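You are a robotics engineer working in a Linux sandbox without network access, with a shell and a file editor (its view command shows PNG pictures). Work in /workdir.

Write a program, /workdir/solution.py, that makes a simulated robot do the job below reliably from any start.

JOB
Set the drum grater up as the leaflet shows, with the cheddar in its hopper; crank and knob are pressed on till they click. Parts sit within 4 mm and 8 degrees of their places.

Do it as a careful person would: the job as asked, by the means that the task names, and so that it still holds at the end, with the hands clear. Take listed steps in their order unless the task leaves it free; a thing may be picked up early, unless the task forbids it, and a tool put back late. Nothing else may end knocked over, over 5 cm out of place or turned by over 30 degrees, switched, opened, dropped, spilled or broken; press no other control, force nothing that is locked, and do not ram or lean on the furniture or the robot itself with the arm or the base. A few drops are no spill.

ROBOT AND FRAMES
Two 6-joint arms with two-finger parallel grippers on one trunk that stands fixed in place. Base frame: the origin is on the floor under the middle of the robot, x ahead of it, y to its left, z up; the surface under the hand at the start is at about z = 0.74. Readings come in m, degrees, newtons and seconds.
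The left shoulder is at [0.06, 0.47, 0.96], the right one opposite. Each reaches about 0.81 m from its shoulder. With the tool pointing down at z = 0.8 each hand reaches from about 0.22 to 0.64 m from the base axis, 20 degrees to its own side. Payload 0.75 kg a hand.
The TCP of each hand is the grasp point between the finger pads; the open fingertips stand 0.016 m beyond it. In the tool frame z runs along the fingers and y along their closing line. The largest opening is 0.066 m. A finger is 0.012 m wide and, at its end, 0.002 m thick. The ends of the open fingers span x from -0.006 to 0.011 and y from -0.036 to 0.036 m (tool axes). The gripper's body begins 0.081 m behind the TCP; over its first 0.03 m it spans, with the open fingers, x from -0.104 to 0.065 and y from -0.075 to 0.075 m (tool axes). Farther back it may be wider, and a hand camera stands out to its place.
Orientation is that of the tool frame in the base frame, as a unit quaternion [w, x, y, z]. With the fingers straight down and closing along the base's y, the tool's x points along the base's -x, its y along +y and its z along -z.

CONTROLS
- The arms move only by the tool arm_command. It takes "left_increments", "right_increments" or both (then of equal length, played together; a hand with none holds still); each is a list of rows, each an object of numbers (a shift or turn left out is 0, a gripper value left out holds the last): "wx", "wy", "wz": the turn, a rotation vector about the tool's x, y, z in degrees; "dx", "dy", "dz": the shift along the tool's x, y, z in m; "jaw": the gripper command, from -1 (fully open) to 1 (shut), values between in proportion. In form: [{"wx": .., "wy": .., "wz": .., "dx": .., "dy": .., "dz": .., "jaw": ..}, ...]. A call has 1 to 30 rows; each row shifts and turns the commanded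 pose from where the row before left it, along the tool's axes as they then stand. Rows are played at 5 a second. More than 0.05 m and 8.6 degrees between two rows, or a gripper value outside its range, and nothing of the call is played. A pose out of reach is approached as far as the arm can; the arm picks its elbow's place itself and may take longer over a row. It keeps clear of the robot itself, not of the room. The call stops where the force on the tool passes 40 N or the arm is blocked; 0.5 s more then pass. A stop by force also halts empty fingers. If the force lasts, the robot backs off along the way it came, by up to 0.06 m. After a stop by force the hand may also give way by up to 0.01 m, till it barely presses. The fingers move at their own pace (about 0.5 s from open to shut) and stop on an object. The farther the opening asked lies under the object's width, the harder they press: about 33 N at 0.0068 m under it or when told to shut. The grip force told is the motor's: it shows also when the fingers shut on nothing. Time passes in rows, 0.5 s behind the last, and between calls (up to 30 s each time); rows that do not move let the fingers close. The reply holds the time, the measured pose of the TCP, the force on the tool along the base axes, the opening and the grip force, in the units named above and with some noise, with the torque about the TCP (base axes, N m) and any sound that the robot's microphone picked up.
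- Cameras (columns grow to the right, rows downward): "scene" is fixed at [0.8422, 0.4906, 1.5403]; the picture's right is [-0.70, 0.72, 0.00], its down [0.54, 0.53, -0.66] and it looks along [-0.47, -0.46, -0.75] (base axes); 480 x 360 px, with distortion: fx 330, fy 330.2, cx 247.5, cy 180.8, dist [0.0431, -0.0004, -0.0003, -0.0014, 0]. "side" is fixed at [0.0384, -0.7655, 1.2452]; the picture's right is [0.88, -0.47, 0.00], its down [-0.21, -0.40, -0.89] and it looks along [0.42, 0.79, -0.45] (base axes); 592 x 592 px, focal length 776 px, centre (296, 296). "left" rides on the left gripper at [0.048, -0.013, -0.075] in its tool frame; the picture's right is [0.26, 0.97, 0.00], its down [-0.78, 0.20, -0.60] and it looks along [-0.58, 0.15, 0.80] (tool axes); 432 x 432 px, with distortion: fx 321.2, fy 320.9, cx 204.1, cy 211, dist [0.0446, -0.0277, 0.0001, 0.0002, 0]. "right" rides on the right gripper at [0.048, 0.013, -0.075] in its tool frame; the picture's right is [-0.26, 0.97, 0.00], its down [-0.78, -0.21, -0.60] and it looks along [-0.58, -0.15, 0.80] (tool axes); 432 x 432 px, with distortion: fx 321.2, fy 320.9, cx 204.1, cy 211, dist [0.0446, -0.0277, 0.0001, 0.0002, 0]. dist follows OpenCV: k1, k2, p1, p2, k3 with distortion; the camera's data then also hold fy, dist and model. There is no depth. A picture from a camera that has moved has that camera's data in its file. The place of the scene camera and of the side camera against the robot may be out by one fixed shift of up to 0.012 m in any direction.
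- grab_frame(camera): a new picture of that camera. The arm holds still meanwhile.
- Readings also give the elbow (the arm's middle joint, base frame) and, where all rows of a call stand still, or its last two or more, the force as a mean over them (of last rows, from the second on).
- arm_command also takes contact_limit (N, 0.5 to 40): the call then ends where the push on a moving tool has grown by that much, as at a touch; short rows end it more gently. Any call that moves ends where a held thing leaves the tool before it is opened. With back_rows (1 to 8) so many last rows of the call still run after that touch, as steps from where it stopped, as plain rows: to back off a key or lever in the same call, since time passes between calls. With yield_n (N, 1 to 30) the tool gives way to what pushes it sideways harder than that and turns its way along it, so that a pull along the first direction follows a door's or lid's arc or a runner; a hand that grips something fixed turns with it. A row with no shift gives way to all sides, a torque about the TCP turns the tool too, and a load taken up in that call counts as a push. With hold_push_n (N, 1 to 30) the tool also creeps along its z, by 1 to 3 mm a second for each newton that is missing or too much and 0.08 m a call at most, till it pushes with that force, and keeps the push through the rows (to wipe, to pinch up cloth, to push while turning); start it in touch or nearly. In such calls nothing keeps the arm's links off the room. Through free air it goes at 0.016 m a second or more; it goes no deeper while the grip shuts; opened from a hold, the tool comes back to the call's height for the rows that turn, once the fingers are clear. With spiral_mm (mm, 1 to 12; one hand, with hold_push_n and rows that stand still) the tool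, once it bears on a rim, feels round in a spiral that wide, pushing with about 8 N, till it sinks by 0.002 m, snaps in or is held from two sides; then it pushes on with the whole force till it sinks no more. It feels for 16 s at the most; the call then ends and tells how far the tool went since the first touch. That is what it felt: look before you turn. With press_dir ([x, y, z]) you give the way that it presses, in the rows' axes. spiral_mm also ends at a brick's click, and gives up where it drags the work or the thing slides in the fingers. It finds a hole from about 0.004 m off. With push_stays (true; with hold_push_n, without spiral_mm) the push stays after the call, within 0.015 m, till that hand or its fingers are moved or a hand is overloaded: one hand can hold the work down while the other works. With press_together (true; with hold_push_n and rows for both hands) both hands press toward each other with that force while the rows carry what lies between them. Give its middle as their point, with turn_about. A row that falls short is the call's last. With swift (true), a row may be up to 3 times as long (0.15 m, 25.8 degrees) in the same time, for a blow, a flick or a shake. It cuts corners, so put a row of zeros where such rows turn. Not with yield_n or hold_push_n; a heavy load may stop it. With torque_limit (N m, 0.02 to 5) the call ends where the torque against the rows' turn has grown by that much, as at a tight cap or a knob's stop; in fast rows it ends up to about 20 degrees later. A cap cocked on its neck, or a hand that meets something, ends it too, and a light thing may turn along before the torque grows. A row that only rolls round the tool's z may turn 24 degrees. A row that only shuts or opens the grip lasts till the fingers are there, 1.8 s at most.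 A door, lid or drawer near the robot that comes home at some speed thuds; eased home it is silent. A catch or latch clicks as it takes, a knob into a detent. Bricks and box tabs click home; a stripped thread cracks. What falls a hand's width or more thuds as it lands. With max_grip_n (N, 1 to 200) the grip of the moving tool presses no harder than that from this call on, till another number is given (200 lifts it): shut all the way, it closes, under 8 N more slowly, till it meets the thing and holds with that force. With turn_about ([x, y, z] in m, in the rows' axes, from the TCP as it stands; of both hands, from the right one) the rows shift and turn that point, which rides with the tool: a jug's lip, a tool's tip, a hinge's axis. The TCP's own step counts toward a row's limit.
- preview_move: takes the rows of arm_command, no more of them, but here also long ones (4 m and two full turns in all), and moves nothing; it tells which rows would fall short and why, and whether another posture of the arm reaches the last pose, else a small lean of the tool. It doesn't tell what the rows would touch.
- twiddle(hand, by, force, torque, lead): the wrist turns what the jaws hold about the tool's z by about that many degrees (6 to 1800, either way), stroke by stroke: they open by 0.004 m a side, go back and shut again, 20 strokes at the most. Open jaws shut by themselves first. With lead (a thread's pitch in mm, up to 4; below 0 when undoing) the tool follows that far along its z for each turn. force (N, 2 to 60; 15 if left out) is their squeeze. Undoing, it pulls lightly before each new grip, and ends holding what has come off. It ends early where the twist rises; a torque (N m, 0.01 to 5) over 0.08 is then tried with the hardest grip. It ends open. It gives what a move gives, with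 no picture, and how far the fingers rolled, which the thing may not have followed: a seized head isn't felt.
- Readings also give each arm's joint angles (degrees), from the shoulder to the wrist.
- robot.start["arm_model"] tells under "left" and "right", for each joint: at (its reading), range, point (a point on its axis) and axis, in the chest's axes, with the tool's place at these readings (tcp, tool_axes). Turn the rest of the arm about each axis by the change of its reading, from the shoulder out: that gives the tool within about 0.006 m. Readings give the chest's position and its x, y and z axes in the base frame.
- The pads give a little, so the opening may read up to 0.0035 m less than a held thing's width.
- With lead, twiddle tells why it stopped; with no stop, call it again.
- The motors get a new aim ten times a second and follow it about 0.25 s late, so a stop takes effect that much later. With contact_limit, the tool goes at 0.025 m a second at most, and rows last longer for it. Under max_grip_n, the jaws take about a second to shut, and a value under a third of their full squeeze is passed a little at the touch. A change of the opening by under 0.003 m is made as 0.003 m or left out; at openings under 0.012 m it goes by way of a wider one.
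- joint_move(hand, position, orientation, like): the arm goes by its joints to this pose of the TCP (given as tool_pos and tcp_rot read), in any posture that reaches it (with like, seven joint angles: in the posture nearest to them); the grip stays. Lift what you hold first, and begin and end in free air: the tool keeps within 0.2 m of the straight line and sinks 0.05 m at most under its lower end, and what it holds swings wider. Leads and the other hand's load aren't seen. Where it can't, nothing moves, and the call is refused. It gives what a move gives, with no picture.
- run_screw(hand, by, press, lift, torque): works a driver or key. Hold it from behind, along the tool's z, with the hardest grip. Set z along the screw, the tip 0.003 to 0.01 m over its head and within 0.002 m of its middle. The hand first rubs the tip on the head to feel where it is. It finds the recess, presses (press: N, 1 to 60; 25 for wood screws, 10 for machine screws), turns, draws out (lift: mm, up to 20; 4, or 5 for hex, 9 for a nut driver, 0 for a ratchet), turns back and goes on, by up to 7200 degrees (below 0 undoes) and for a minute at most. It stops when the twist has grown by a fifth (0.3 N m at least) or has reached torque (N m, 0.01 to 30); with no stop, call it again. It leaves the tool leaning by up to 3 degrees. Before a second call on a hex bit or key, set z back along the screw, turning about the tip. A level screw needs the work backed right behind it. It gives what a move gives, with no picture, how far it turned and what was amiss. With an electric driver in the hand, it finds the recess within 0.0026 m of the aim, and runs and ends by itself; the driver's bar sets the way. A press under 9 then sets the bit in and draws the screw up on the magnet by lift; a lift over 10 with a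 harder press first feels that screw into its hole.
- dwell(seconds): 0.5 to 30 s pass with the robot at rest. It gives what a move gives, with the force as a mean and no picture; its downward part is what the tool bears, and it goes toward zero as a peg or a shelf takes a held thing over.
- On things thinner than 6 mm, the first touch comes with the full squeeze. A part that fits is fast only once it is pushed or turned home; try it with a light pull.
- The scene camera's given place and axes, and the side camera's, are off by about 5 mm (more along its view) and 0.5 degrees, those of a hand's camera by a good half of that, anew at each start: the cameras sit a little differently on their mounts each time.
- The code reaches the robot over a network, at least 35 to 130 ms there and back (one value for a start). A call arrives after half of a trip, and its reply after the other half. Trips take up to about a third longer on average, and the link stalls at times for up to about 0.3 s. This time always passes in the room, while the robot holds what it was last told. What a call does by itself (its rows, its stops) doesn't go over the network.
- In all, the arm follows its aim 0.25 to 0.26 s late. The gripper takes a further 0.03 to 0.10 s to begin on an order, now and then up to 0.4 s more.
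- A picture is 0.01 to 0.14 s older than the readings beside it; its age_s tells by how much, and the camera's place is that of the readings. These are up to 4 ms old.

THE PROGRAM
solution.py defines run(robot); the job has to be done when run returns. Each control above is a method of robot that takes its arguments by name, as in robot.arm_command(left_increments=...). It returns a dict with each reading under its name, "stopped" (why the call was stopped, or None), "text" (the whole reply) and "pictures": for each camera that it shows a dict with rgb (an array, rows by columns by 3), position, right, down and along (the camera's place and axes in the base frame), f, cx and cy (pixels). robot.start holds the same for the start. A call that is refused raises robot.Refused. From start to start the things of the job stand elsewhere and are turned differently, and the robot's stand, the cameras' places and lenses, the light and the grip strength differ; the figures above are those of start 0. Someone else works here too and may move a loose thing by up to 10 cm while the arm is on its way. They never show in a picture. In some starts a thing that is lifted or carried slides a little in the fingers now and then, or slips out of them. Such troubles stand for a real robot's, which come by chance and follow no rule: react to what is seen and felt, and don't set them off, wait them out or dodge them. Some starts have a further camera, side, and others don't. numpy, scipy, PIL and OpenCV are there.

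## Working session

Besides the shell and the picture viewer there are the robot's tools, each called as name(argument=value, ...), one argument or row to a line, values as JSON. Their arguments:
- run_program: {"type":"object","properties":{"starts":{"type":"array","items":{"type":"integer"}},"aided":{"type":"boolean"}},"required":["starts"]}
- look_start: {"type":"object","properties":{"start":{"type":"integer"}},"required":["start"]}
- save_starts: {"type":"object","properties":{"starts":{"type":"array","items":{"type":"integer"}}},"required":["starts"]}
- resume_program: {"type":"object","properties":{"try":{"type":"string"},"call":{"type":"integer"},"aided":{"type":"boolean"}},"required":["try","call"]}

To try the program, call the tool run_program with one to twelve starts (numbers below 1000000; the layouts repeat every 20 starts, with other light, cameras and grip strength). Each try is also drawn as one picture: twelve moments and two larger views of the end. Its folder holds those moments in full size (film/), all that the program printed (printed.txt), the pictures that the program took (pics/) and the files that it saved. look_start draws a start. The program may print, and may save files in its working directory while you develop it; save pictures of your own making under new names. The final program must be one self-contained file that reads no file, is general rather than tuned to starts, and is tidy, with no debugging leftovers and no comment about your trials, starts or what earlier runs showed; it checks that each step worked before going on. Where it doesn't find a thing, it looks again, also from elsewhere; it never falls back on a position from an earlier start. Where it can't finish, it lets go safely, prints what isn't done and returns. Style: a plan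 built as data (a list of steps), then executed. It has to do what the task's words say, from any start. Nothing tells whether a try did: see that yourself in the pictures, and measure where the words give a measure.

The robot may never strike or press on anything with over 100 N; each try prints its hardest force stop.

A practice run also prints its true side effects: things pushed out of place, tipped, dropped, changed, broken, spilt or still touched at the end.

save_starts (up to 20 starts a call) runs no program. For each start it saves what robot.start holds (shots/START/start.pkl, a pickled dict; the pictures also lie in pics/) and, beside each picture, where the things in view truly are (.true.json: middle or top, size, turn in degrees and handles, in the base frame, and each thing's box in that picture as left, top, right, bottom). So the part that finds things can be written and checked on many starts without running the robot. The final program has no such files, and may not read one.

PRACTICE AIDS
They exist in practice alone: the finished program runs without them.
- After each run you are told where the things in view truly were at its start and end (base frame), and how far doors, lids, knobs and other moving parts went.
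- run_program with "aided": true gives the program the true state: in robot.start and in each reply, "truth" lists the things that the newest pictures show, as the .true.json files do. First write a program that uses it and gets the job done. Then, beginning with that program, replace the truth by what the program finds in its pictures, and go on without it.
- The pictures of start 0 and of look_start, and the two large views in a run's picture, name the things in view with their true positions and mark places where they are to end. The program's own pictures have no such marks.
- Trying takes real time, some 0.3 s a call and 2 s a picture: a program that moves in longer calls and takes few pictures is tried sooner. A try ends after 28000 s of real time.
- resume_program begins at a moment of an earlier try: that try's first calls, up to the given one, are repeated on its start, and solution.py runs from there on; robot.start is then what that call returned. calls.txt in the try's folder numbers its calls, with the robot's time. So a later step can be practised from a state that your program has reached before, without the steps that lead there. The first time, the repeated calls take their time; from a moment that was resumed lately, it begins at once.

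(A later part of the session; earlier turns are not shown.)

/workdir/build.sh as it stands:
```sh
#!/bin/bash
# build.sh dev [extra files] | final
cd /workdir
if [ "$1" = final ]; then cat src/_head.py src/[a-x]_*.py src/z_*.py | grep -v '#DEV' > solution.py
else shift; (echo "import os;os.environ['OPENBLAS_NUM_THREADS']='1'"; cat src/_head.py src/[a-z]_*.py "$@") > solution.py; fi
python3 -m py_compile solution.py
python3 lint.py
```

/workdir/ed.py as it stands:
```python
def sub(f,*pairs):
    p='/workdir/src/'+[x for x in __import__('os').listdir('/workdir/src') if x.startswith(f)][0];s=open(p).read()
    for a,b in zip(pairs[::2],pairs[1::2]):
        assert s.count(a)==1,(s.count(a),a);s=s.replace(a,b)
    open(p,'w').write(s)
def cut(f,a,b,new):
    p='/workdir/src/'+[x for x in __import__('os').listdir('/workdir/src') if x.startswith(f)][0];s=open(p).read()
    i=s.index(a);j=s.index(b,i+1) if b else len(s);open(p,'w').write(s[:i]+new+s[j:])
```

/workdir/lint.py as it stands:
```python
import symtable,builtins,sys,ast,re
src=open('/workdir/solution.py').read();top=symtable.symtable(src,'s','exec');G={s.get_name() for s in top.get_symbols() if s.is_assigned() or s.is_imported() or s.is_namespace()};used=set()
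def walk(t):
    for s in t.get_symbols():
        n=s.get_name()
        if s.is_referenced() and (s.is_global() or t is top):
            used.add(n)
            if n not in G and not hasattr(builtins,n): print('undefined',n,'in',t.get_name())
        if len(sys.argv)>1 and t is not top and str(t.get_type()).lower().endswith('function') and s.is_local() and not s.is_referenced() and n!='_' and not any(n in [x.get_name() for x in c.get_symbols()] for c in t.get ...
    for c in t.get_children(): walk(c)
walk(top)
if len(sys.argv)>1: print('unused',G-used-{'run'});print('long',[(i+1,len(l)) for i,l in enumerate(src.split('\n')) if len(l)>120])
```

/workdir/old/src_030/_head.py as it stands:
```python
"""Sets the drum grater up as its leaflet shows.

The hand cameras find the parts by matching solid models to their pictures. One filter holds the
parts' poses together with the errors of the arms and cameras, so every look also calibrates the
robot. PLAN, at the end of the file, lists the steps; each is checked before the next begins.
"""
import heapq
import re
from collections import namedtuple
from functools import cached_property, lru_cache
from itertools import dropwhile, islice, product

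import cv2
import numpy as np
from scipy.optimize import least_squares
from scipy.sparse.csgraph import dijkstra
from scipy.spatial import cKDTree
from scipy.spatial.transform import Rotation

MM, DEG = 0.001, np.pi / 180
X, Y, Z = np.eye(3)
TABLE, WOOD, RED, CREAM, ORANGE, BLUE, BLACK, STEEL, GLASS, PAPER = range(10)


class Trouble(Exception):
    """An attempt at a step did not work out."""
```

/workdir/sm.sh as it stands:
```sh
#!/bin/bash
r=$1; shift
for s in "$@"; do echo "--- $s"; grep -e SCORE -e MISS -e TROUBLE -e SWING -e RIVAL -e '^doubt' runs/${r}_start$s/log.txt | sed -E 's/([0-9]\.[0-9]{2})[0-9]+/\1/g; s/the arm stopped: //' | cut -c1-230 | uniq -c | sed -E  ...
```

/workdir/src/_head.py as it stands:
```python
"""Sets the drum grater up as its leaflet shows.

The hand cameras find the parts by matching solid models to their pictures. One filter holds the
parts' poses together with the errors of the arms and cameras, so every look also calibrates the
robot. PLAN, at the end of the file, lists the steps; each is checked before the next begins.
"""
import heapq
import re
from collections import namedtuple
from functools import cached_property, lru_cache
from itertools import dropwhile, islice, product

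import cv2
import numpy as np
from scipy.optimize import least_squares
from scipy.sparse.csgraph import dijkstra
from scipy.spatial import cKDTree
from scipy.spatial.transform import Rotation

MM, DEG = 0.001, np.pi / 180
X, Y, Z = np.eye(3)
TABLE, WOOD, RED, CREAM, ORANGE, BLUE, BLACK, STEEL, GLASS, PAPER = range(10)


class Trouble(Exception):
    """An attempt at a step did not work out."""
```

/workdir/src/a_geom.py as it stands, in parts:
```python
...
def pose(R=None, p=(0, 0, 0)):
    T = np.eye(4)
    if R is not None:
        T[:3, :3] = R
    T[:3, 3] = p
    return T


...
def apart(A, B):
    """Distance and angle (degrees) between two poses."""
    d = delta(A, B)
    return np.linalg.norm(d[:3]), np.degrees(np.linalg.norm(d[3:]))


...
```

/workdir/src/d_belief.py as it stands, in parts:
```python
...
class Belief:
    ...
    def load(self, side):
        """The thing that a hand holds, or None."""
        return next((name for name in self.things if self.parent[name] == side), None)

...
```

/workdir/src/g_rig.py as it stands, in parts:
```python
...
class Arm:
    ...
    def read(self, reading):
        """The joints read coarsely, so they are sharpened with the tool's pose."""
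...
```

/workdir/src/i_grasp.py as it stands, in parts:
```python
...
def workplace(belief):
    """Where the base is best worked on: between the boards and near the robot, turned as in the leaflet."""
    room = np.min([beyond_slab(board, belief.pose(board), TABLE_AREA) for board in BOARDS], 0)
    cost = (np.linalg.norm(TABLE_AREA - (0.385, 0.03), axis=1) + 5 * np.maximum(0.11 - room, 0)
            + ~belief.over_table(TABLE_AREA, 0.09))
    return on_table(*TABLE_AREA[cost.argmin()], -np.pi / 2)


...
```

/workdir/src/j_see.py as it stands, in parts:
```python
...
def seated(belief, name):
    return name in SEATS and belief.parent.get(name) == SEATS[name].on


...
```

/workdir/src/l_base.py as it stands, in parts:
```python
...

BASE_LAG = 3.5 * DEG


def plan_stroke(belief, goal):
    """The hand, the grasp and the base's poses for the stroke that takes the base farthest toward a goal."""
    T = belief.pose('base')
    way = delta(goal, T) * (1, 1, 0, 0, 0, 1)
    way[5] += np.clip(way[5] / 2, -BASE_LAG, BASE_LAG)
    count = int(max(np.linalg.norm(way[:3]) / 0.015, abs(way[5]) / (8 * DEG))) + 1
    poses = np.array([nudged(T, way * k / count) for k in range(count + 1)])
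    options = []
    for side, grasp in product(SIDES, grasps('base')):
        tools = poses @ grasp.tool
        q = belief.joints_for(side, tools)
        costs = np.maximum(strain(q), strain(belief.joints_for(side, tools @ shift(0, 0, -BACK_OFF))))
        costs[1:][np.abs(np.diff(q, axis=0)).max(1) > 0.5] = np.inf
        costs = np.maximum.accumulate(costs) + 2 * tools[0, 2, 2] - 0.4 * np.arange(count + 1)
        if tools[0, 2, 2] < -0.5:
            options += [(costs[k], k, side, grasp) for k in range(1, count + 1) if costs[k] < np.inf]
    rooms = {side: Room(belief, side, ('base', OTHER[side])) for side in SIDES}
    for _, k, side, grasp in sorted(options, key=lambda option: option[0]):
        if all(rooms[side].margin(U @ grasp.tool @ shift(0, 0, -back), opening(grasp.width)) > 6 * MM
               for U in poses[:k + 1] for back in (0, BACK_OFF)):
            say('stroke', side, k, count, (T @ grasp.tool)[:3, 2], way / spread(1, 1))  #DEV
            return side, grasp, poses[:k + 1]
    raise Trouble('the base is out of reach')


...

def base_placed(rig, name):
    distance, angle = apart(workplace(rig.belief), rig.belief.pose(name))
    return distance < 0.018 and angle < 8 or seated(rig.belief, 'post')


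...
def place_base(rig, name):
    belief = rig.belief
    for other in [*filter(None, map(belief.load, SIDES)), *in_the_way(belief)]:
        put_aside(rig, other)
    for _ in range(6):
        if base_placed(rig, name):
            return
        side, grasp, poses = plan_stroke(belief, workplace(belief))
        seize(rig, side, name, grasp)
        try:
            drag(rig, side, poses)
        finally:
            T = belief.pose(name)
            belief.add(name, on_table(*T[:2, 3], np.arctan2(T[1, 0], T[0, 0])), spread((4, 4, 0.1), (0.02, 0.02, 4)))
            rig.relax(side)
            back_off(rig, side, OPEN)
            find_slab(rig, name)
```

run_program(
  starts=[25,35,22,24,31,26,27,28],
  aided=true,
)

```text
start 25: the program ran to its end; ended at 947 s after 447 calls; force stops 0; side effects: none; picture: runs/031_start25/film.png
truly, at the start (base frame, m): grater base middle [0.506, 0.056, 0.757], turned -89.0 degrees; grater post middle [0.478, -0.121, 0.791], turned -80.0 degrees; grater barrel middle [0.442, 0.279, 0.798], turned 105.0 degrees; grating drum middle [0.421, 0.427, 0.779], turned 76.0 degrees; grater hopper middle [0.588, -0.227, 0.771], turned 60.0 degrees; cheddar block middle [0.355, -0.284, 0.773], turned 162.0 degrees; grater pusher middle [0.523, -0.303, 0.782], turned -52.0 degrees; small blue bowl middle [0.552, 0.239, 0.775], turned -108.0 degrees; grater crank middle [0.382, -0.137, 0.764], turned 4.0 degrees; grater knob middle [0.375, -0.219, 0.764], turned 4.0 degrees; prep board middle [0.441, -0.223, 0.746], turned -86.0 degrees; prep board middle [0.466, 0.366, 0.75], turned -104.0 degrees
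truly, at the end (base frame, m): grater base middle [0.397, 0.033, 0.757], turned -95.0 degrees; grater post middle [0.394, -0.007, 0.791], turned -95.0 degrees; grater barrel middle [0.394, -0.011, 0.86], turned -94.0 degrees; grating drum middle [0.394, -0.011, 0.863], turned 1.0 degrees; grater hopper middle [0.394, -0.007, 0.922], turned 176.0 degrees; cheddar block middle [0.393, -0.006, 0.909], turned -4.0 degrees; grater pusher middle [0.395, -0.006, 0.96], turned -94.0 degrees; small blue bowl middle [0.401, 0.07, 0.775], turned -156.0 degrees; grater crank middle [0.39, -0.066, 0.832], turned 2.0 degrees; grater knob middle [0.389, -0.078, 0.801], turned -4.0 degrees; prep board middle [0.466, 0.366, 0.75], turned -104.0 degrees; prep board middle [0.441, -0.223, 0.746], turned -86.0 degrees
Trouble: the arm stopped: stopped in row 5 (right hand): the held thing left the tool; the commanded pose is now the measured one
Trouble: the barrel has shifted in the fingers
The grater is set up.

start 35: the program ran to its end; ended at 936 s after 460 calls; force stops 0; side effects: none; picture: runs/031_start35/film.png
truly, at the start (base frame, m): grater base middle [0.492, 0.047, 0.757], turned -74.0 degrees; grater post middle [0.433, -0.193, 0.791], turned -165.0 degrees; grater barrel middle [0.38, 0.258, 0.798], turned 102.0 degrees; grating drum middle [0.394, 0.38, 0.779], turned 82.0 degrees; grater hopper middle [0.523, -0.297, 0.778], turned 165.0 degrees; cheddar block middle [0.428, -0.26, 0.773], turned -178.0 degrees; grater pusher middle [0.448, -0.321, 0.782], turned 93.0 degrees; small blue bowl middle [0.567, 0.441, 0.775], turned 171.0 degrees; grater crank middle [0.371, -0.145, 0.764], turned 5.0 degrees; grater knob middle [0.365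, -0.227, 0.764], turned 5.0 degrees; prep board middle [0.432, -0.23, 0.746], turned -85.0 degrees; prep board middle [0.445, 0.325, 0.75], turned -98.0 degrees; grater leaflet middle [0.725, 0.108, 0.873], turned -87.0 degrees
truly, at the end (base frame, m): grater base middle [0.389, 0.03, 0.757], turned -91.0 degrees; grater post middle [0.389, -0.011, 0.791], turned 89.0 degrees; grater barrel middle [0.389, -0.014, 0.86], turned -92.0 degrees; grating drum middle [0.389, -0.014, 0.863], turned 176.0 degrees; grater hopper middle [0.389, -0.01, 0.922], turned -2.0 degrees; cheddar block middle [0.388, -0.009, 0.909], turned -4.0 degrees; grater pusher middle [0.388, -0.01, 0.96], turned -2.0 degrees; small blue bowl middle [0.391, 0.067, 0.775], turned -47.0 degrees; grater crank middle [0.386, -0.07, 0.832], turned 176.0 degrees; grater knob middle [0.385, -0.081, 0.801], turned -1.0 degrees; prep board middle [0.445, 0.325, 0.75], turned -98.0 degrees; prep board middle [0.431, -0.23, 0.746], turned -85.0 degrees
The grater is set up.

start 22: the program ran to its end; ended at 1008 s after 488 calls; force stops 0; side effects: none; picture: runs/031_start22/film.png
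truly, at the start (base frame, m): grater base middle [0.464, 0.001, 0.757], turned 114.0 degrees; grater post middle [0.329, -0.398, 0.791], turned 10.0 degrees; grater barrel middle [0.408, 0.212, 0.798], turned -22.0 degrees; grating drum middle [0.364, 0.353, 0.779], turned 84.0 degrees; grater hopper middle [0.489, -0.289, 0.778], turned -16.0 degrees; cheddar block middle [0.559, -0.359, 0.756], turned -96.0 degrees; grater pusher middle [0.405, -0.313, 0.782], turned -164.0 degrees; small blue bowl middle [0.479, 0.356, 0.775], turned -96.0 degrees; grater crank middle [0.329, -0.191, 0.764], turned 7.0 degrees; grater knob middle [0.326, -0.274, 0.764], turned 7.0 degrees; prep board middle [0.392, -0.275, 0.746], turned -83.0 degrees; prep board middle [0.417, 0.3, 0.75], turned -96.0 degrees; grater leaflet middle [0.666, -0.041, 0.873], turned -89.0 degrees
truly, at the end (base frame, m): grater base middle [0.392, 0.023, 0.757], turned -96.0 degrees; grater post middle [0.388, -0.017, 0.791], turned -96.0 degrees; grater barrel middle [0.388, -0.02, 0.86], turned -96.0 degrees; grating drum middle [0.388, -0.02, 0.863], turned 0.0 degrees; grater hopper middle [0.388, -0.016, 0.922], turned -96.0 degrees; cheddar block middle [0.39, -0.015, 0.909], turned 84.0 degrees; grater pusher middle [0.389, -0.016, 0.96], turned 84.0 degrees; small blue bowl middle [0.396, 0.06, 0.775], turned 40.0 degrees; grater crank middle [0.382, -0.076, 0.832], turned 4.0 degrees; grater knob middle [0.381, -0.087, 0.801], turned -6.0 degrees; prep board middle [0.417, 0.3, 0.75], turned -96.0 degrees; prep board middle [0.392, -0.275, 0.746], turned -83.0 degrees
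The grater is set up.

start 24: the program ran to its end; ended at 1394 s after 659 calls; force stops 0; side effects: none; picture: runs/031_start24/film.png
truly, at the start (base frame, m): grater base middle [0.415, 0.054, 0.757], turned 89.0 degrees; grater post middle [0.437, -0.096, 0.791], turned -36.0 degrees; grater barrel middle [0.299, 0.28, 0.798], turned -101.0 degrees; grating drum middle [0.297, 0.434, 0.779], turned 83.0 degrees; grater hopper middle [0.454, -0.237, 0.778], turned 18.0 degrees; cheddar block middle [0.355, -0.218, 0.773], turned 173.0 degrees; grater pusher middle [0.323, -0.302, 0.782], turned 36.0 degrees; small blue bowl middle [0.446, 0.338, 0.775], turned 127.0 degrees; grater crank middle [0.296, -0.126, 0.764], turned 0.0 degrees; grater knob middle [0.282, -0.208, 0.764], turned 0.0 degrees; prep board middle [0.348, -0.217, 0.746], turned -90.0 degrees; grater leaflet middle [0.622, 0.001, 0.873], turned -85.0 degrees; prep board middle [0.349, 0.379, 0.75], turned -97.0 degrees
truly, at the end (base frame, m): grater base middle [0.387, 0.026, 0.757], turned -93.0 degrees; grater post middle [0.385, -0.014, 0.791], turned -3.0 degrees; grater barrel middle [0.384, -0.018, 0.86], turned -93.0 degrees; grating drum middle [0.384, -0.019, 0.863], turned -2.0 degrees; grater hopper middle [0.384, -0.014, 0.922], turned 177.0 degrees; cheddar block middle [0.383, -0.013, 0.909], turned 86.0 degrees; grater pusher middle [0.383, -0.013, 0.96], turned -93.0 degrees; small blue bowl middle [0.39, 0.064, 0.775], turned -99.0 degrees; grater crank middle [0.382, -0.074, 0.832], turned -2.0 degrees; grater knob middle [0.382, -0.086, 0.801], turned -3.0 degrees; prep board middle [0.349, 0.379, 0.75], turned -97.0 degrees; prep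 board middle [0.349, -0.217, 0.746], turned -90.0 degrees
Trouble: the way is out of reach
Trouble: the post has shifted in the fingers
Trouble: the grater is no longer as it was
Trouble: the arm stopped: stopped in row 9 (right hand): the held thing left the tool; the commanded pose is now the measured one
The grater is set up.

start 31: the program ran to its end; ended at 1005 s after 492 calls; force stops 0; side effects: none; picture: runs/031_start31/film.png
truly, at the start (base frame, m): grater base middle [0.499, 0.043, 0.757], turned 96.0 degrees; grater post middle [0.499, -0.196, 0.791], turned 134.0 degrees; grater barrel middle [0.366, 0.243, 0.798], turned -81.0 degrees; grating drum middle [0.389, 0.371, 0.779], turned 83.0 degrees; grater hopper middle [0.475, -0.279, 0.778], turned 105.0 degrees; cheddar block middle [0.347, -0.3, 0.773], turned 130.0 degrees; grater pusher middle [0.624, -0.306, 0.761], turned 57.0 degrees; small blue bowl middle [0.542, 0.451, 0.772], turned 144.0 degrees; grater crank middle [0.396, -0.127, 0.764], turned 0.0 degrees; grater knob middle [0.383, -0.209, 0.764], turned 0.0 degrees; prep board middle [0.449, -0.217, 0.746], turned -90.0 degrees; prep board middle [0.441, 0.316, 0.75], turned -97.0 degrees; grater leaflet middle [0.72, 0.039, 0.873], turned -91.0 degrees
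truly, at the end (base frame, m): grater base middle [0.388, 0.027, 0.757], turned -92.0 degrees; grater post middle [0.386, -0.014, 0.791], turned 178.0 degrees; grater barrel middle [0.386, -0.018, 0.86], turned -92.0 degrees; grating drum middle [0.387, -0.018, 0.863], turned 176.0 degrees; grater hopper middle [0.387, -0.013, 0.922], turned -2.0 degrees; cheddar block middle [0.387, -0.012, 0.909], turned -2.0 degrees; grater pusher middle [0.386, -0.013, 0.96], turned 87.0 degrees; small blue bowl middle [0.39, 0.065, 0.775], turned -2.0 degrees; grater crank middle [0.383, -0.073, 0.832], turned 176.0 degrees; grater knob middle [0.381, -0.085, 0.801], turned -2.0 degrees; prep board middle [0.441, 0.316, 0.75], turned -97.0 degrees; prep board middle [0.449, -0.217, 0.746], turned -90.0 degrees
Trouble: the bowl has shifted in the fingers
Trouble: the barrel has shifted in the fingers
The grater is set up.

start 26: the program ran to its end; ended at 882 s after 422 calls; force stops 0; side effects: none; picture: runs/031_start26/film.png
truly, at the start (base frame, m): grater base middle [0.424, 0.051, 0.757], turned -70.0 degrees; grater post middle [0.381, -0.351, 0.791], turned -129.0 degrees; grater barrel middle [0.354, 0.246, 0.798], turned 142.0 degrees; grating drum middle [0.307, 0.368, 0.779], turned 90.0 degrees; grater hopper middle [0.525, -0.227, 0.763], turned -93.0 degrees; cheddar block middle [0.505, -0.331, 0.756], turned -30.0 degrees; grater pusher middle [0.343, -0.278, 0.782], turned 178.0 degrees; small blue bowl middle [0.421, 0.437, 0.775], turned 25.0 degrees; grater crank middle [0.296, -0.127, 0.764], turned 0.0 degrees; grater knob middle [0.283, -0.209, 0.764], turned 0.0 degrees; prep board middle [0.349, -0.217, 0.746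], turned -90.0 degrees; prep board middle [0.366, 0.32, 0.75], turned -90.0 degrees; grater leaflet middle [0.624, 0.055, 0.873], turned -90.0 degrees
truly, at the end (base frame, m): grater base middle [0.393, 0.037, 0.757], turned -93.0 degrees; grater post middle [0.391, -0.003, 0.791], turned 87.0 degrees; grater barrel middle [0.391, -0.007, 0.86], turned -93.0 degrees; grating drum middle [0.391, -0.007, 0.863], turned 166.0 degrees; grater hopper middle [0.392, -0.002, 0.922], turned 177.0 degrees; cheddar block middle [0.393, -0.001, 0.909], turned -3.0 degrees; grater pusher middle [0.393, -0.002, 0.96], turned 86.0 degrees; small blue bowl middle [0.395, 0.075, 0.775], turned 155.0 degrees; grater crank middle [0.388, -0.062, 0.832], turned 164.0 degrees; grater knob middle [0.387, -0.074, 0.801], turned -3.0 degrees; prep board middle [0.366, 0.32, 0.75], turned -90.0 degrees; prep board middle [0.349, -0.217, 0.746], turned -90.0 degrees
The grater is set up.

start 27: the program ran to its end; ended at 892 s after 440 calls; force stops 0; side effects: none; picture: runs/031_start27/film.png
truly, at the start (base frame, m): grater base middle [0.427, 0.137, 0.757], turned -46.0 degrees; grater post middle [0.483, -0.042, 0.791], turned -22.0 degrees; grater barrel middle [0.489, 0.332, 0.798], turned 101.0 degrees; grating drum middle [0.346, 0.467, 0.779], turned 87.0 degrees; grater hopper middle [0.414, -0.125, 0.778], turned -119.0 degrees; cheddar block middle [0.319, -0.22, 0.773], turned 49.0 degrees; grater pusher middle [0.57, -0.207, 0.761], turned 51.0 degrees; small blue bowl middle [0.513, 0.502, 0.775], turned 13.0 degrees; grater crank middle [0.346, -0.027, 0.764], turned 0.0 degrees; grater knob middle [0.333, -0.109, 0.764], turned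 0.0 degrees; prep board middle [0.399, -0.117, 0.746], turned -90.0 degrees; prep board middle [0.401, 0.416, 0.75], turned -93.0 degrees; grater leaflet middle [0.671, 0.088, 0.873], turned -87.0 degrees
truly, at the end (base frame, m): grater base middle [0.391, 0.134, 0.757], turned -84.0 degrees; grater post middle [0.395, 0.095, 0.791], turned -84.0 degrees; grater barrel middle [0.396, 0.091, 0.86], turned -84.0 degrees; grating drum middle [0.396, 0.091, 0.863], turned 63.0 degrees; grater hopper middle [0.396, 0.095, 0.922], turned 6.0 degrees; cheddar block middle [0.394, 0.096, 0.909], turned 6.0 degrees; grater pusher middle [0.395, 0.095, 0.96], turned -175.0 degrees; small blue bowl middle [0.387, 0.171, 0.775], turned -35.0 degrees; grater crank middle [0.401, 0.036, 0.832], turned 18.0 degrees; grater knob middle [0.403, 0.024, 0.801], turned 6.0 degrees; prep board middle [0.401, 0.416, 0.75], turned -93.0 degrees
The grater is set up.

start 28: the program ran to its end; ended at 909 s after 437 calls; force stops 0; side effects: none; picture: runs/031_start28/film.png
truly, at the start (base frame, m): grater base middle [0.531, 0.049, 0.757], turned -88.0 degrees; grater post middle [0.549, -0.119, 0.791], turned -112.0 degrees; grater barrel middle [0.542, 0.209, 0.798], turned -22.0 degrees; grating drum middle [0.379, 0.342, 0.779], turned 91.0 degrees; grater hopper middle [0.483, -0.213, 0.778], turned -174.0 degrees; cheddar block middle [0.352, -0.286, 0.773], turned 90.0 degrees; grater pusher middle [0.624, -0.233, 0.761], turned -177.0 degrees; small blue bowl middle [0.53, 0.399, 0.775], turned 39.0 degrees; grater crank middle [0.389, -0.138, 0.764], turned 1.0 degrees; grater knob middle [0.377, -0.22, 0.764], turned 1.0 degrees;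 prep board middle [0.443, -0.227, 0.746], turned -89.0 degrees; prep board middle [0.438, 0.296, 0.75], turned -89.0 degrees; grater leaflet middle [0.719, 0.078, 0.873], turned -85.0 degrees
truly, at the end (base frame, m): grater base middle [0.391, 0.032, 0.757], turned -97.0 degrees; grater post middle [0.386, -0.007, 0.791], turned -96.0 degrees; grater barrel middle [0.386, -0.011, 0.86], turned -95.0 degrees; grating drum middle [0.386, -0.011, 0.863], turned -1.0 degrees; grater hopper middle [0.386, -0.007, 0.922], turned -5.0 degrees; cheddar block middle [0.387, -0.008, 0.909], turned -8.0 degrees; grater pusher middle [0.386, -0.006, 0.96], turned 175.0 degrees; small blue bowl middle [0.396, 0.069, 0.775], turned -132.0 degrees; grater crank middle [0.382, -0.066, 0.832], turned -1.0 degrees; grater knob middle [0.381, -0.078, 0.801], turned -4.0 degrees; prep board middle [0.438, 0.296, 0.75], turned -89.0 degrees; prep board middle [0.444, -0.227, 0.746], turned -89.0 degrees
The grater is set up.
```

```bash
cd /workdir; cp -r src old/src_031; ./sm.sh 031 25 35 22 24 31 26 27 28 | sed -E 's/SCORE.*//' ; grep -h -e "shaft turn" -e REVERSED runs/031*/log.txt | cut -c1-16 | tr '\n' ' '; grep -e "^==" -e TROUBLE -e "^plan" runs/031_start24/log.txt | cut -c1-110
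```

```text
--- 25
TROUBLE 91 stopped in row 5 (right hand): the held thing left the tool; the commanded pose is now the measured one ;RIVAL post 0.25 ((0.07), (94.19));TROUBLE 161 the barrel has shifted in the fingers ;SWING 0.10 ((0.6), 0);
--- 35
RIVAL bowl 0.25 ((0.09), (1.02));SWING 5.42 ((5.3), 5);SWING -1.78 ((-1.4), 1);
--- 22
SWING 5.14 ((5.0), 5);SWING 0.33 ((0.3), 1);
--- 24
TROUBLE 41 the way is out of reach ;TROUBLE 288 the post has shifted in the fingers ;TROUBLE 357 the grater is no longer as it was ;doubt barrel;TROUBLE 424 stopped in row 9 (right hand): the held thing left the tool; the commanded pose is now the measured one ;RIVAL crank 0.25 ((0.06), (151.44));doubt pusher;SWING 1.74 ((1.6), 1);
--- 31
TROUBLE 126 the bowl has shifted in the fingers ;TROUBLE 188 the barrel has shifted in the fingers ;RIVAL crank 0.25 ((0.08), (1.96));SWING -1.62 ((-1.8), 1);
--- 26
MISS post 1;SWING 2.49 ((2.6), 3);SWING -0.41 ((-0.5), 1);
--- 27
SWING 4.72 ((4.7), 4);SWING -0.01 ((0.4), 0);
--- 28
SWING 0.79 ((0.8), 1);
 shaft turn 1.12  shaft turn 1.54  shaft turn 0.71  shaft turn 2.06  shaft turn 2.10  shaft turn 1.29  shaft turn 0.50  shaft turn 0.68 == state table call 0 t 0 cpu 1 wall 0
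== state base call 23 t 47.8 cpu 43 wall 185
TROUBLE 41 the way is out of reach 
== state base call 42 t 110.6 cpu 44 wall 233
== state base call 175 t 373.2 cpu 54 wall 464
== state bowl call 244 t 539.0 cpu 62 wall 587
plan bowl [(0), (1)] left [(1.5), (1.5)] tool [-0.21  0.03 -0.98] [ 0.13 -0.17 -0.98] 0.0035
plan bowl [(0), (1)] left [(0.0), (1.5)] tool [-0.21  0.03 -0.98] [ 0.11 -0.17 -0.98] 0.0034
== state bowl call 255 t 560.6 cpu 64 wall 607
== state post call 272 t 589.1 cpu 67 wall 643
plan post [(0), (1)] right [(1.5), (1.5)] tool [ 0.1   0.14 -0.98] [ 0.01  0.17 -0.98] 0.032
plan post [(0), (1)] right [(0.0), (1.5)] tool [ 0.1   0.14 -0.99] [ 0.01  0.17 -0.99] 0.031
== state post call 284 t 617.3 cpu 70 wall 672
TROUBLE 288 the post has shifted in the fingers 
== state post call 289 t 630.8 cpu 74 wall 690
plan post [(0), (1)] right [(0.0), (1.5)] tool [ 0.02  0.16 -0.99] [ 0.01  0.19 -0.98] 0.031
== state post call 289 t 630.8 cpu 74 wall 690
== state barrel call 304 t 649.0 cpu 76 wall 715
plan barrel [(0), (1)] left [(1.52), (1.51)] tool [-0.06 -0.33 -0.94] [-0.02 -0.34 -0.94] 0.048
plan barrel [(0), (1)] left [(0.0), (1.51)] tool [-0.06 -0.34 -0.94] [-0.01 -0.35 -0.94] 0.0477
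== state barrel call 315 t 673.6 cpu 79 wall 745
== state drum call 330 t 701.8 cpu 83 wall 789
plan drum [(0), (1)] left [(1.54), (3.2)] tool [-0.09 -0.75 -0.65] [-0.04 -0.76 -0.65] 0.058
plan drum [(0), (1)] left [(0.0), (3.24)] tool [-0.1  -0.76 -0.64] [-0.04 -0.76 -0.65] 0.0554
== state drum call 343 t 738.7 cpu 89 wall 830
TROUBLE 357 the grater is no longer as it was 
== state drum call 358 t 761.2 cpu 92 wall 866
plan drum [(0), (1)] left [(0.0), (3.46)] tool [-0.03 -0.73 -0.68] [-0.06 -0.73 -0.68] 0.0554
== state drum call 368 t 780.8 cpu 97 wall 896
== state crank call 393 t 806.6 cpu 101 wall 941
plan crank [(0), (114), (93), (1)] right [(1.5), (1.5), (1.69), (1.53), (1.95), (1.9)] tool [-0.    0.01 -1.  
plan crank [(0), (114), (93), (1)] right [(0.0), (1.5), (1.69), (1.53), (1.95), (1.9)] tool [-0.    0.01 -1.  
plan crank [(0), (129), (1)] right [(1.64), (1.53), (1.95), (1.9)] tool [-0.56 -0.32 -0.77] [-0.38  0.66 -0.64
plan crank [(0), (129), (1)] right [(0.0), (1.53), (1.95), (1.9)] tool [-0.56 -0.32 -0.76] [-0.39  0.65 -0.65]
TROUBLE 424 the arm stopped: stopped in row 9 (right hand): the held thing left the tool; the commanded pose i
== state crank call 425 t 882.5 cpu 109 wall 1017
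plan crank [(0), (129), (1)] right [(2.62), (1.53), (1.95), (1.9)] tool [ 0.59  0.27 -0.77] [-0.38  0.66 -0.64
plan crank [(0), (129), (1)] right [(0.0), (1.54), (1.95), (1.9)] tool [ 0.58  0.26 -0.77] [-0.38  0.67 -0.64]
plan crank [(0), (1)] right [(1.92), (1.9)] tool [-0.3  -0.17 -0.94] [ 0.07  0.94 -0.34] 0.024
plan crank [(0), (1)] right [(0.0), (2.01)] tool [-0.27 -0.18 -0.95] [ 0.09  0.94 -0.32] 0.0226
== state crank call 457 t 958.7 cpu 116 wall 1098
== state crank call 482 t 1005.2 cpu 122 wall 1172
== state knob call 505 t 1034.2 cpu 123 wall 1216
plan knob [(0), (1)] right [(1.6), (1.88)] tool [-0.08  0.15 -0.98] [ 0.89  0.1  -0.45] 0.024
plan knob [(0), (1)] right [(0.0), (1.95)] tool [-0.09  0.15 -0.99] [ 0.89  0.09 -0.45] 0.0226
== state knob call 517 t 1064.8 cpu 127 wall 1251
== state knob call 538 t 1109.3 cpu 133 wall 1325
== state crank call 558 t 1163.7 cpu 140 wall 1375
== state hopper call 563 t 1178.8 cpu 143 wall 1388
plan hopper [(0), (1)] right [(1.51), (1.5)] tool [ 0.1  -0.32 -0.94] [ 0.02  0.34 -0.94] 0.046
plan hopper [(0), (1)] right [(0.0), (1.5)] tool [ 0.11 -0.33 -0.94] [ 0.02  0.34 -0.94] 0.045
== state hopper call 575 t 1205.1 cpu 146 wall 1411
== state cheddar call 590 t 1235.1 cpu 151 wall 1449
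plan cheddar [(0), (1)] right [(1.5), (1.69)] tool [-0.34  0.04 -0.94] [ 0.02  0.34 -0.94] 0.0316
plan cheddar [(0), (1)] right [(0.0), (1.62)] tool [-0.34  0.04 -0.94] [ 0.01  0.34 -0.94] 0.031
== state cheddar call 601 t 1263.1 cpu 156 wall 1475
== state pusher call 616 t 1287.8 cpu 160 wall 1507
plan pusher [(0), (1)] right [(1.5), (1.51)] tool [-0.41 -0.29 -0.87] [ 0.03  0.5  -0.86] 0.044
plan pusher [(0), (1)] right [(0.0), (1.51)] tool [-0.41 -0.29 -0.86] [ 0.03  0.5  -0.87] 0.0429
== state pusher call 627 t 1311.4 cpu 163 wall 1527
== state grater call 641 t 1334.2 cpu 167 wall 1554
== state end call 657 t 1389.0 cpu 176 wall 1603
```

```bash
cd /workdir && grep -e "^stroke" -e "slab" -e TROUBLE runs/031_start24/log.txt | cut -c1-150 | head -30; awk '/^stroke/{n++} n==3 && /drag|stroke/' runs/031_start24/log.txt | cut -c1-190; for s in 22 31 27 35; do echo $s; grep -e "^stroke" runs/031_start$s/log.txt; done
```

```text
stroke left 23 23 [ 0.    0.17 -0.98] [ -36.85  -24.24    0.     -0.      0.   -182.12]
 slab base[0.3 1.5 1.7] tilt 0.1/0
TROUBLE 41 the way is out of reach 
stroke left 21 21 [-0.05  0.16 -0.99] [-26.27 -24.01  -0.    -0.     0.   165.46]
 slab base[-0.3  0.4  1.8] tilt 0.1/0
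stroke right 5 5 [ 0.15 -0.09 -0.98] [-10.62   9.08  -0.     0.     0.    35.22]
 slab base[-0.1 -0.2  1.7] tilt 0.2/0
stroke right 3 3 [ 0.16 -0.04 -0.99] [-14.78   3.65  -0.     0.    -0.    18.05]
 slab base[-0.3  0.   1.8] tilt 0.1/0
stroke right 2 2 [ 0.17 -0.03 -0.98] [-13.64   2.43  -0.    -0.    -0.    14.79]
 slab base[-0.2  0.4  1.8] tilt 0.1/0
stroke right 2 2 [ 0.17 -0.04 -0.98] [-13.81   2.06  -0.     0.     0.    14.76]
 slab base[-0.3  0.1  1.7] tilt 0.0/0
stroke right 2 2 [ 0.17 -0.03 -0.98] [-13.67   2.35  -0.    -0.     0.    14.58]
 slab base[-0.3 -0.   2. ] tilt 0.2/0
stroke right 2 2 [ 0.17 -0.03 -0.98] [-13.72   2.43  -0.    -0.     0.    14.45]
 slab base[0.1 0.6 1.8] tilt 0.2/0
stroke right 2 2 [ 0.17 -0.03 -0.98] [-13.07   2.81  -0.    -0.     0.    13.92]
 slab base[-0.1  0.6  1.8] tilt 0.1/0
stroke right 2 2 [ 0.17 -0.03 -0.98] [-12.89   2.84  -0.    -0.     0.    13.74]
 slab base[-0.3  0.3  2. ] tilt 0.1/0
stroke right 2 2 [ 0.03  0.17 -0.98] [-12.65   2.15  -0.    -0.    -0.    13.18]
 slab base[-0.2  0.3  1.6] tilt 0.0/0
TROUBLE 288 the post has shifted in the fingers 
TROUBLE 357 the grater is no longer as it was 
 slab base[-0.   0.2  1.8] tilt 0.0/0
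TROUBLE 424 the arm stopped: stopped in row 9 (right hand): the held thing left the tool; the commanded pose is now the measured one 
stroke right 5 5 [ 0.15 -0.09 -0.98] [-10.62   9.08  -0.     0.     0.    35.22]
   drag [-10.84   9.56  -0.     0.    -0.    35.21] [-0.03  0.   -0.  ] [-0.03  0.04 -0.24  0.    0.1  -0.32] [ 6.76 10.48  0.37 -2.63  1.81 -0.32] [ 9.8 15.9 -0.6]
   drag [-9.13  8.13 -0.   -0.   -0.   32.77] [-0.15 -0.35 -0.3 ] [-0.12 -0.15  0.18 -0.41 -0.48 -3.71] [ -0.9  -15.19   0.44   4.27   0.14   4.23] [ 4.9 14.5  1.6]
   drag [-5.68  6.03 -0.   -0.   -0.   27.87] [-0.03 -0.17 -0.73] [-0.24 -0.38  0.72 -0.77 -1.17 -4.11] [-16.98 -46.42  -0.77  12.77  -4.8    6.2 ] [ 3.6 12.6  4. ]
   drag [-5.61  5.16 -0.   -0.   -0.   22.24] [-0.29 -0.53 -0.5 ] [-0.14 -0.01 -0.04 -0.49 -0.26 -3.99] [ 7.08 -2.54  0.27  0.88  2.24  3.84] [1.2 9.8 1.3]
   drag [-6.39  4.8  -0.   -0.   -0.   17.8 ] [-0.69 -0.69 -0.56] [ 0.04 -0.03  0.07 -0.45 -0.38 -4.78] [ 4.57 -7.12  0.11  2.28  1.96  4.76] [ 8.2 16.1  2.8]
   drag [-5.49  4.22 -0.   -0.   -0.   12.37] [-1.07 -0.53 -0.6 ] [ 0.13 -0.06  0.24 -0.32 -0.66 -4.52] [ -1.65 -15.77  -1.1    5.07   0.27   4.86] [ 8.6 15.1  4. ]
   drag [-4.88  2.76 -0.   -0.   -0.    7.36] [-1.6  -0.67 -0.52] [ 0.22 -0.01  0.19 -0.17 -0.53 -4.78] [  0.53 -11.74  -0.91   4.04   1.32   4.93] [ 6.2 10.6  2.7]
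   drag [-3.77  1.92 -0.   -0.   -0.    2.53] [-2.43 -1.   -0.49] [ 0.47  0.24 -0.23 -0.17 -0.09 -5.01] [13.39 11.3  -1.15 -2.1   4.87  4.56] [ 7.3 13.5  3.1]
22
stroke left 20 20 [-0.  0. -1.] [-80.62  25.72   0.    -0.    -0.   159.73]
stroke right 10 10 [ 0.17  0.04 -0.99] [-41.62  20.92   0.     0.    -0.    79.88]
stroke right 3 3 [ 0.04  0.17 -0.99] [-15.96   3.29  -0.     0.     0.    17.68]
31
stroke left 23 23 [-0.  0. -1.] [-117.79  -14.82    0.      0.     -0.    177.75]
stroke left 15 15 [-0.11 -0.32 -0.94] [-74.98 -10.88  -0.     0.    -0.   112.97]
stroke right 6 6 [ 0.12  0.13 -0.98] [-31.98  -8.98  -0.    -0.     0.    47.13]
stroke right 2 2 [ 0.03  0.17 -0.98] [-12.33  -0.98  -0.    -0.    -0.    14.76]
27
stroke left 6 6 [ 0. -0. -1.] [-35.56  -6.13   0.     0.     0.   -47.83]
stroke left 2 2 [ 0. -0. -1.] [ -2.15  -1.45   0.     0.     0.   -13.27]
35
stroke left 8 8 [ 0.13 -0.48 -0.87] [-107.31  -15.88    0.      0.      0.    -19.03]
stroke right 2 2 [ 0.02  0.17 -0.98] [-4.87 -3.17 -0.   -0.   -0.   11.52]
```

```bash
cd /workdir && cat > t36.py <<'EOF'
import re,glob,numpy as np,pickle,sys
for d in sorted(glob.glob(f'runs/{sys.argv[1]}_*')):
    t=open(d+'/log.txt').read();S=re.split(r'\nstroke ',t)[1:]
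    yaws=[pickle.load(open(sorted(glob.glob(d+'/state_*.pk'))[1],'rb'))[0]['truth']['base']['yaw']]+[pickle.load(open(f,'rb'))[2]['base']['yaw'] for f in sorted(glob.glob(d+'/???_base.pk'))]
    o=''
    for k,s in enumerate(S):
        L=[float(m.split()[5]) for m in re.findall(r'drag \[([^\]]*)\]',s)]
        if L and k+1<len(yaws): o+=f" {s[0]}{L[0]:.0f}:{L[0]-L[-1]:.0f}/{(yaws[k+1]-yaws[k]+180)%360-180:.0f}"
    print(d[5:],o)
EOF
python3 t36.py '0[23][0189]' | tail -28
```

```text
Traceback (most recent call last):
  File "/workdir/t36.py", line 3, in <module>
    t=open(d+'/log.txt').read();S=re.split(r'\nstroke ',t)[1:]
      ~~~~^^^^^^^^^^^^^^
FileNotFoundError: [Errno 2] No such file or directory: 'runs/020_start15/log.txt'
```

```bash
cd /workdir && python3 t36.py '02[789]' | tr '\n' ';'; python3 t36.py '03?' | tr '\n' ';'
```

```text
027_start1  l-66:-66/0;027_start13 ;027_start19  l3:3/0;027_start2  l156:114/0 r48:46/35 r14:14/11;027_start5  l-1:-1/0;027_start7  l-44:-44/1 l-9:-6/-1 l-9:-6/0 l-9:-6/0;028_start10  l15:15/14;028_start11  l174:109/102 l73:70/55 r18:18/15;028_start12  r8:8/5;028_start14  l12:13/10;028_start6  l-20:-20/-19;028_start8  l-2:-1/-8;029_start16  l8:9/8;029_start17  r12:11/6;029_start18  l-1:0/1;029_start4  l-179:-124/-109 l-70:-68/-58 r-12:-11/-4;029_start6  l-21:-22/-22;029_start9  r2:1/0;030_start0  r-91:-90/-84 r-8:-6/0;030_start1  l-66:-65/-64;030_start19  l3:3/1 l1:1/2;030_start3  r2:1/-4;030_start4  l-179:-124/-107 l-72:-70/-65;030_start9  r2:1/1;031_start22  l160:91/79 r80:77/63 r18:15/8;031_start24  l178:29/19 l166:148/130 r35:33/18 r18:17/3 r15:11/0 r15:11/0 r15:11/0 r15:12/1 r14:11/0 r14:12/0 r13:9/7;031_start25  l-1:-1/-6;031_start26  l-24:-24/-23;031_start27  l-48:-44/-35 l-13:-11/-3;031_start28  l-3:-2/-9;031_start31  l178:75/65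 l113:72/64 r48:46/34 r15:14/9;031_start35  l-19:-19/-23 r12:9/6;
```

```bash
cd /workdir && cat > e.py <<'EOF'
from ed import *
sub('l_', '''BASE_LAG = 3.5 * DEG


''', '',
'''    way[5] += np.clip(way[5] / 2, -BASE_LAG, BASE_LAG)
''', '''    # The base clings to the table and turns less than the hand does, the more so the less it slides.
    lag = 14 * DEG * np.exp(-np.linalg.norm(way[:3]) / 0.06)
    way[5] += np.clip(2 * way[5], -lag, lag)
''',
'''def base_placed(rig, name):
    distance, angle = apart(workplace(rig.belief), rig.belief.pose(name))
    return distance < 0.018 and angle < 8 or seated(rig.belief, 'post')
''', '''def base_placed(rig, name, leeway=1.4):
    distance, angle = apart(workplace(rig.belief), rig.belief.pose(name))
    return distance < 0.017 * leeway and angle < 7.5 * leeway or seated(rig.belief, 'post')
''',
'''        if base_placed(rig, name):''', '''        if base_placed(rig, name, 1):''')
EOF
python3 e.py; ./build.sh dev; grep -B6 "TROUBLE 41" runs/031_start24/log.txt | cut -c1-200;  grep -B5 -e "TROUBLE 288" -e "TROUBLE 357" runs/031_start24/log.txt | cut -c1-220
```

```text
   drag [-35.3  -25.5   -0.     0.    -0.   157.91] [-1.14  0.13 -0.  ] [ 0.34  0.03 -0.04  0.61  0.34  2.99] [-2.45 -8.22  0.84  2.36 -0.24  2.8 ] [ 3.8 -1.9  0.1]
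   drag [-35.55 -25.4   -0.    -0.    -0.   153.33] [-1.39 -0.24 -0.01] [ 0.39  0.06 -0.05  1.04  0.45  3.86] [ -2.64 -10.98   0.99   2.9    0.21   3.72] [ 9.4 -5.6 -1.1]
   drag [-33.6  -24.86  -0.     0.    -0.   148.39] [-1.25  0.09 -0.13] [ 0.4   0.04 -0.05  0.91  0.28  2.78] [-2.4  -8.7   0.6   2.02  0.21  2.73] [ 4.4  0.7 -0.2]
  bearings left board:0.91/9 bowl:0.77/30 left:0.94/36
  track base 0.53/149 rival 0.70 [0.55 0.69] [-5.15 -0.23 -0.01 -0.   -0.   -7.59] [2.36 2.48]
 slab base[0.3 1.5 1.7] tilt 0.1/0
TROUBLE 41 the way is out of reach 
plan post [(0), (1)] right [(0.0), (1.5)] tool [ 0.1   0.14 -0.99] [ 0.01  0.17 -0.99] 0.031
== state post call 284 t 617.3 cpu 70 wall 672
  bearings left board:0.89/16 right board:0.73/13 cheddar:0.91/17 crank:0.90/7 pusher:0.83/22 hopper:0.61/53 base:0.75/108 bowl:0.79/87 left:0.74/36 right:0.88/22
  track post 0.45/140 rival 0.86 [0.39 0.89] [ 0.27 -2.57 -0.72 -2.15 -0.26 -0.08] [5.3  1.01]
 observe 288 ['left', 'right'] lost [] base[-0.3  0.5  1.7] tilt 0.0/0 post[0.5 0.5 1.2] tilt 1.4/1
TROUBLE 288 the post has shifted in the fingers 
--
   short drum 0.068 [-0.26  0.55  6.18] [-3.8  7.3 -0.4]
   given way [-0.39 -2.05  0.32  2.5   0.39  0.1 ]
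  bearings right board:0.81/30 crank:0.74/20 base:0.78/57 bowl:0.76/108 post:0.67/16 barrel:0.39/106 left:0.94/29 right:0.76/35
  track drum 0.64/113 rival 0.75 [0.48 0.59] [ 0.11  0.07  0.15 -1.72  0.12 -0.06] [1.05 1.42]
 observe 356 ['left', 'right'] lost [] barrel[-3.5  5.6 -0.5] tilt 0.2/4 drum[0.3 0.4 1.3] tilt 87.1/88
TROUBLE 357 the grater is no longer as it was 
```

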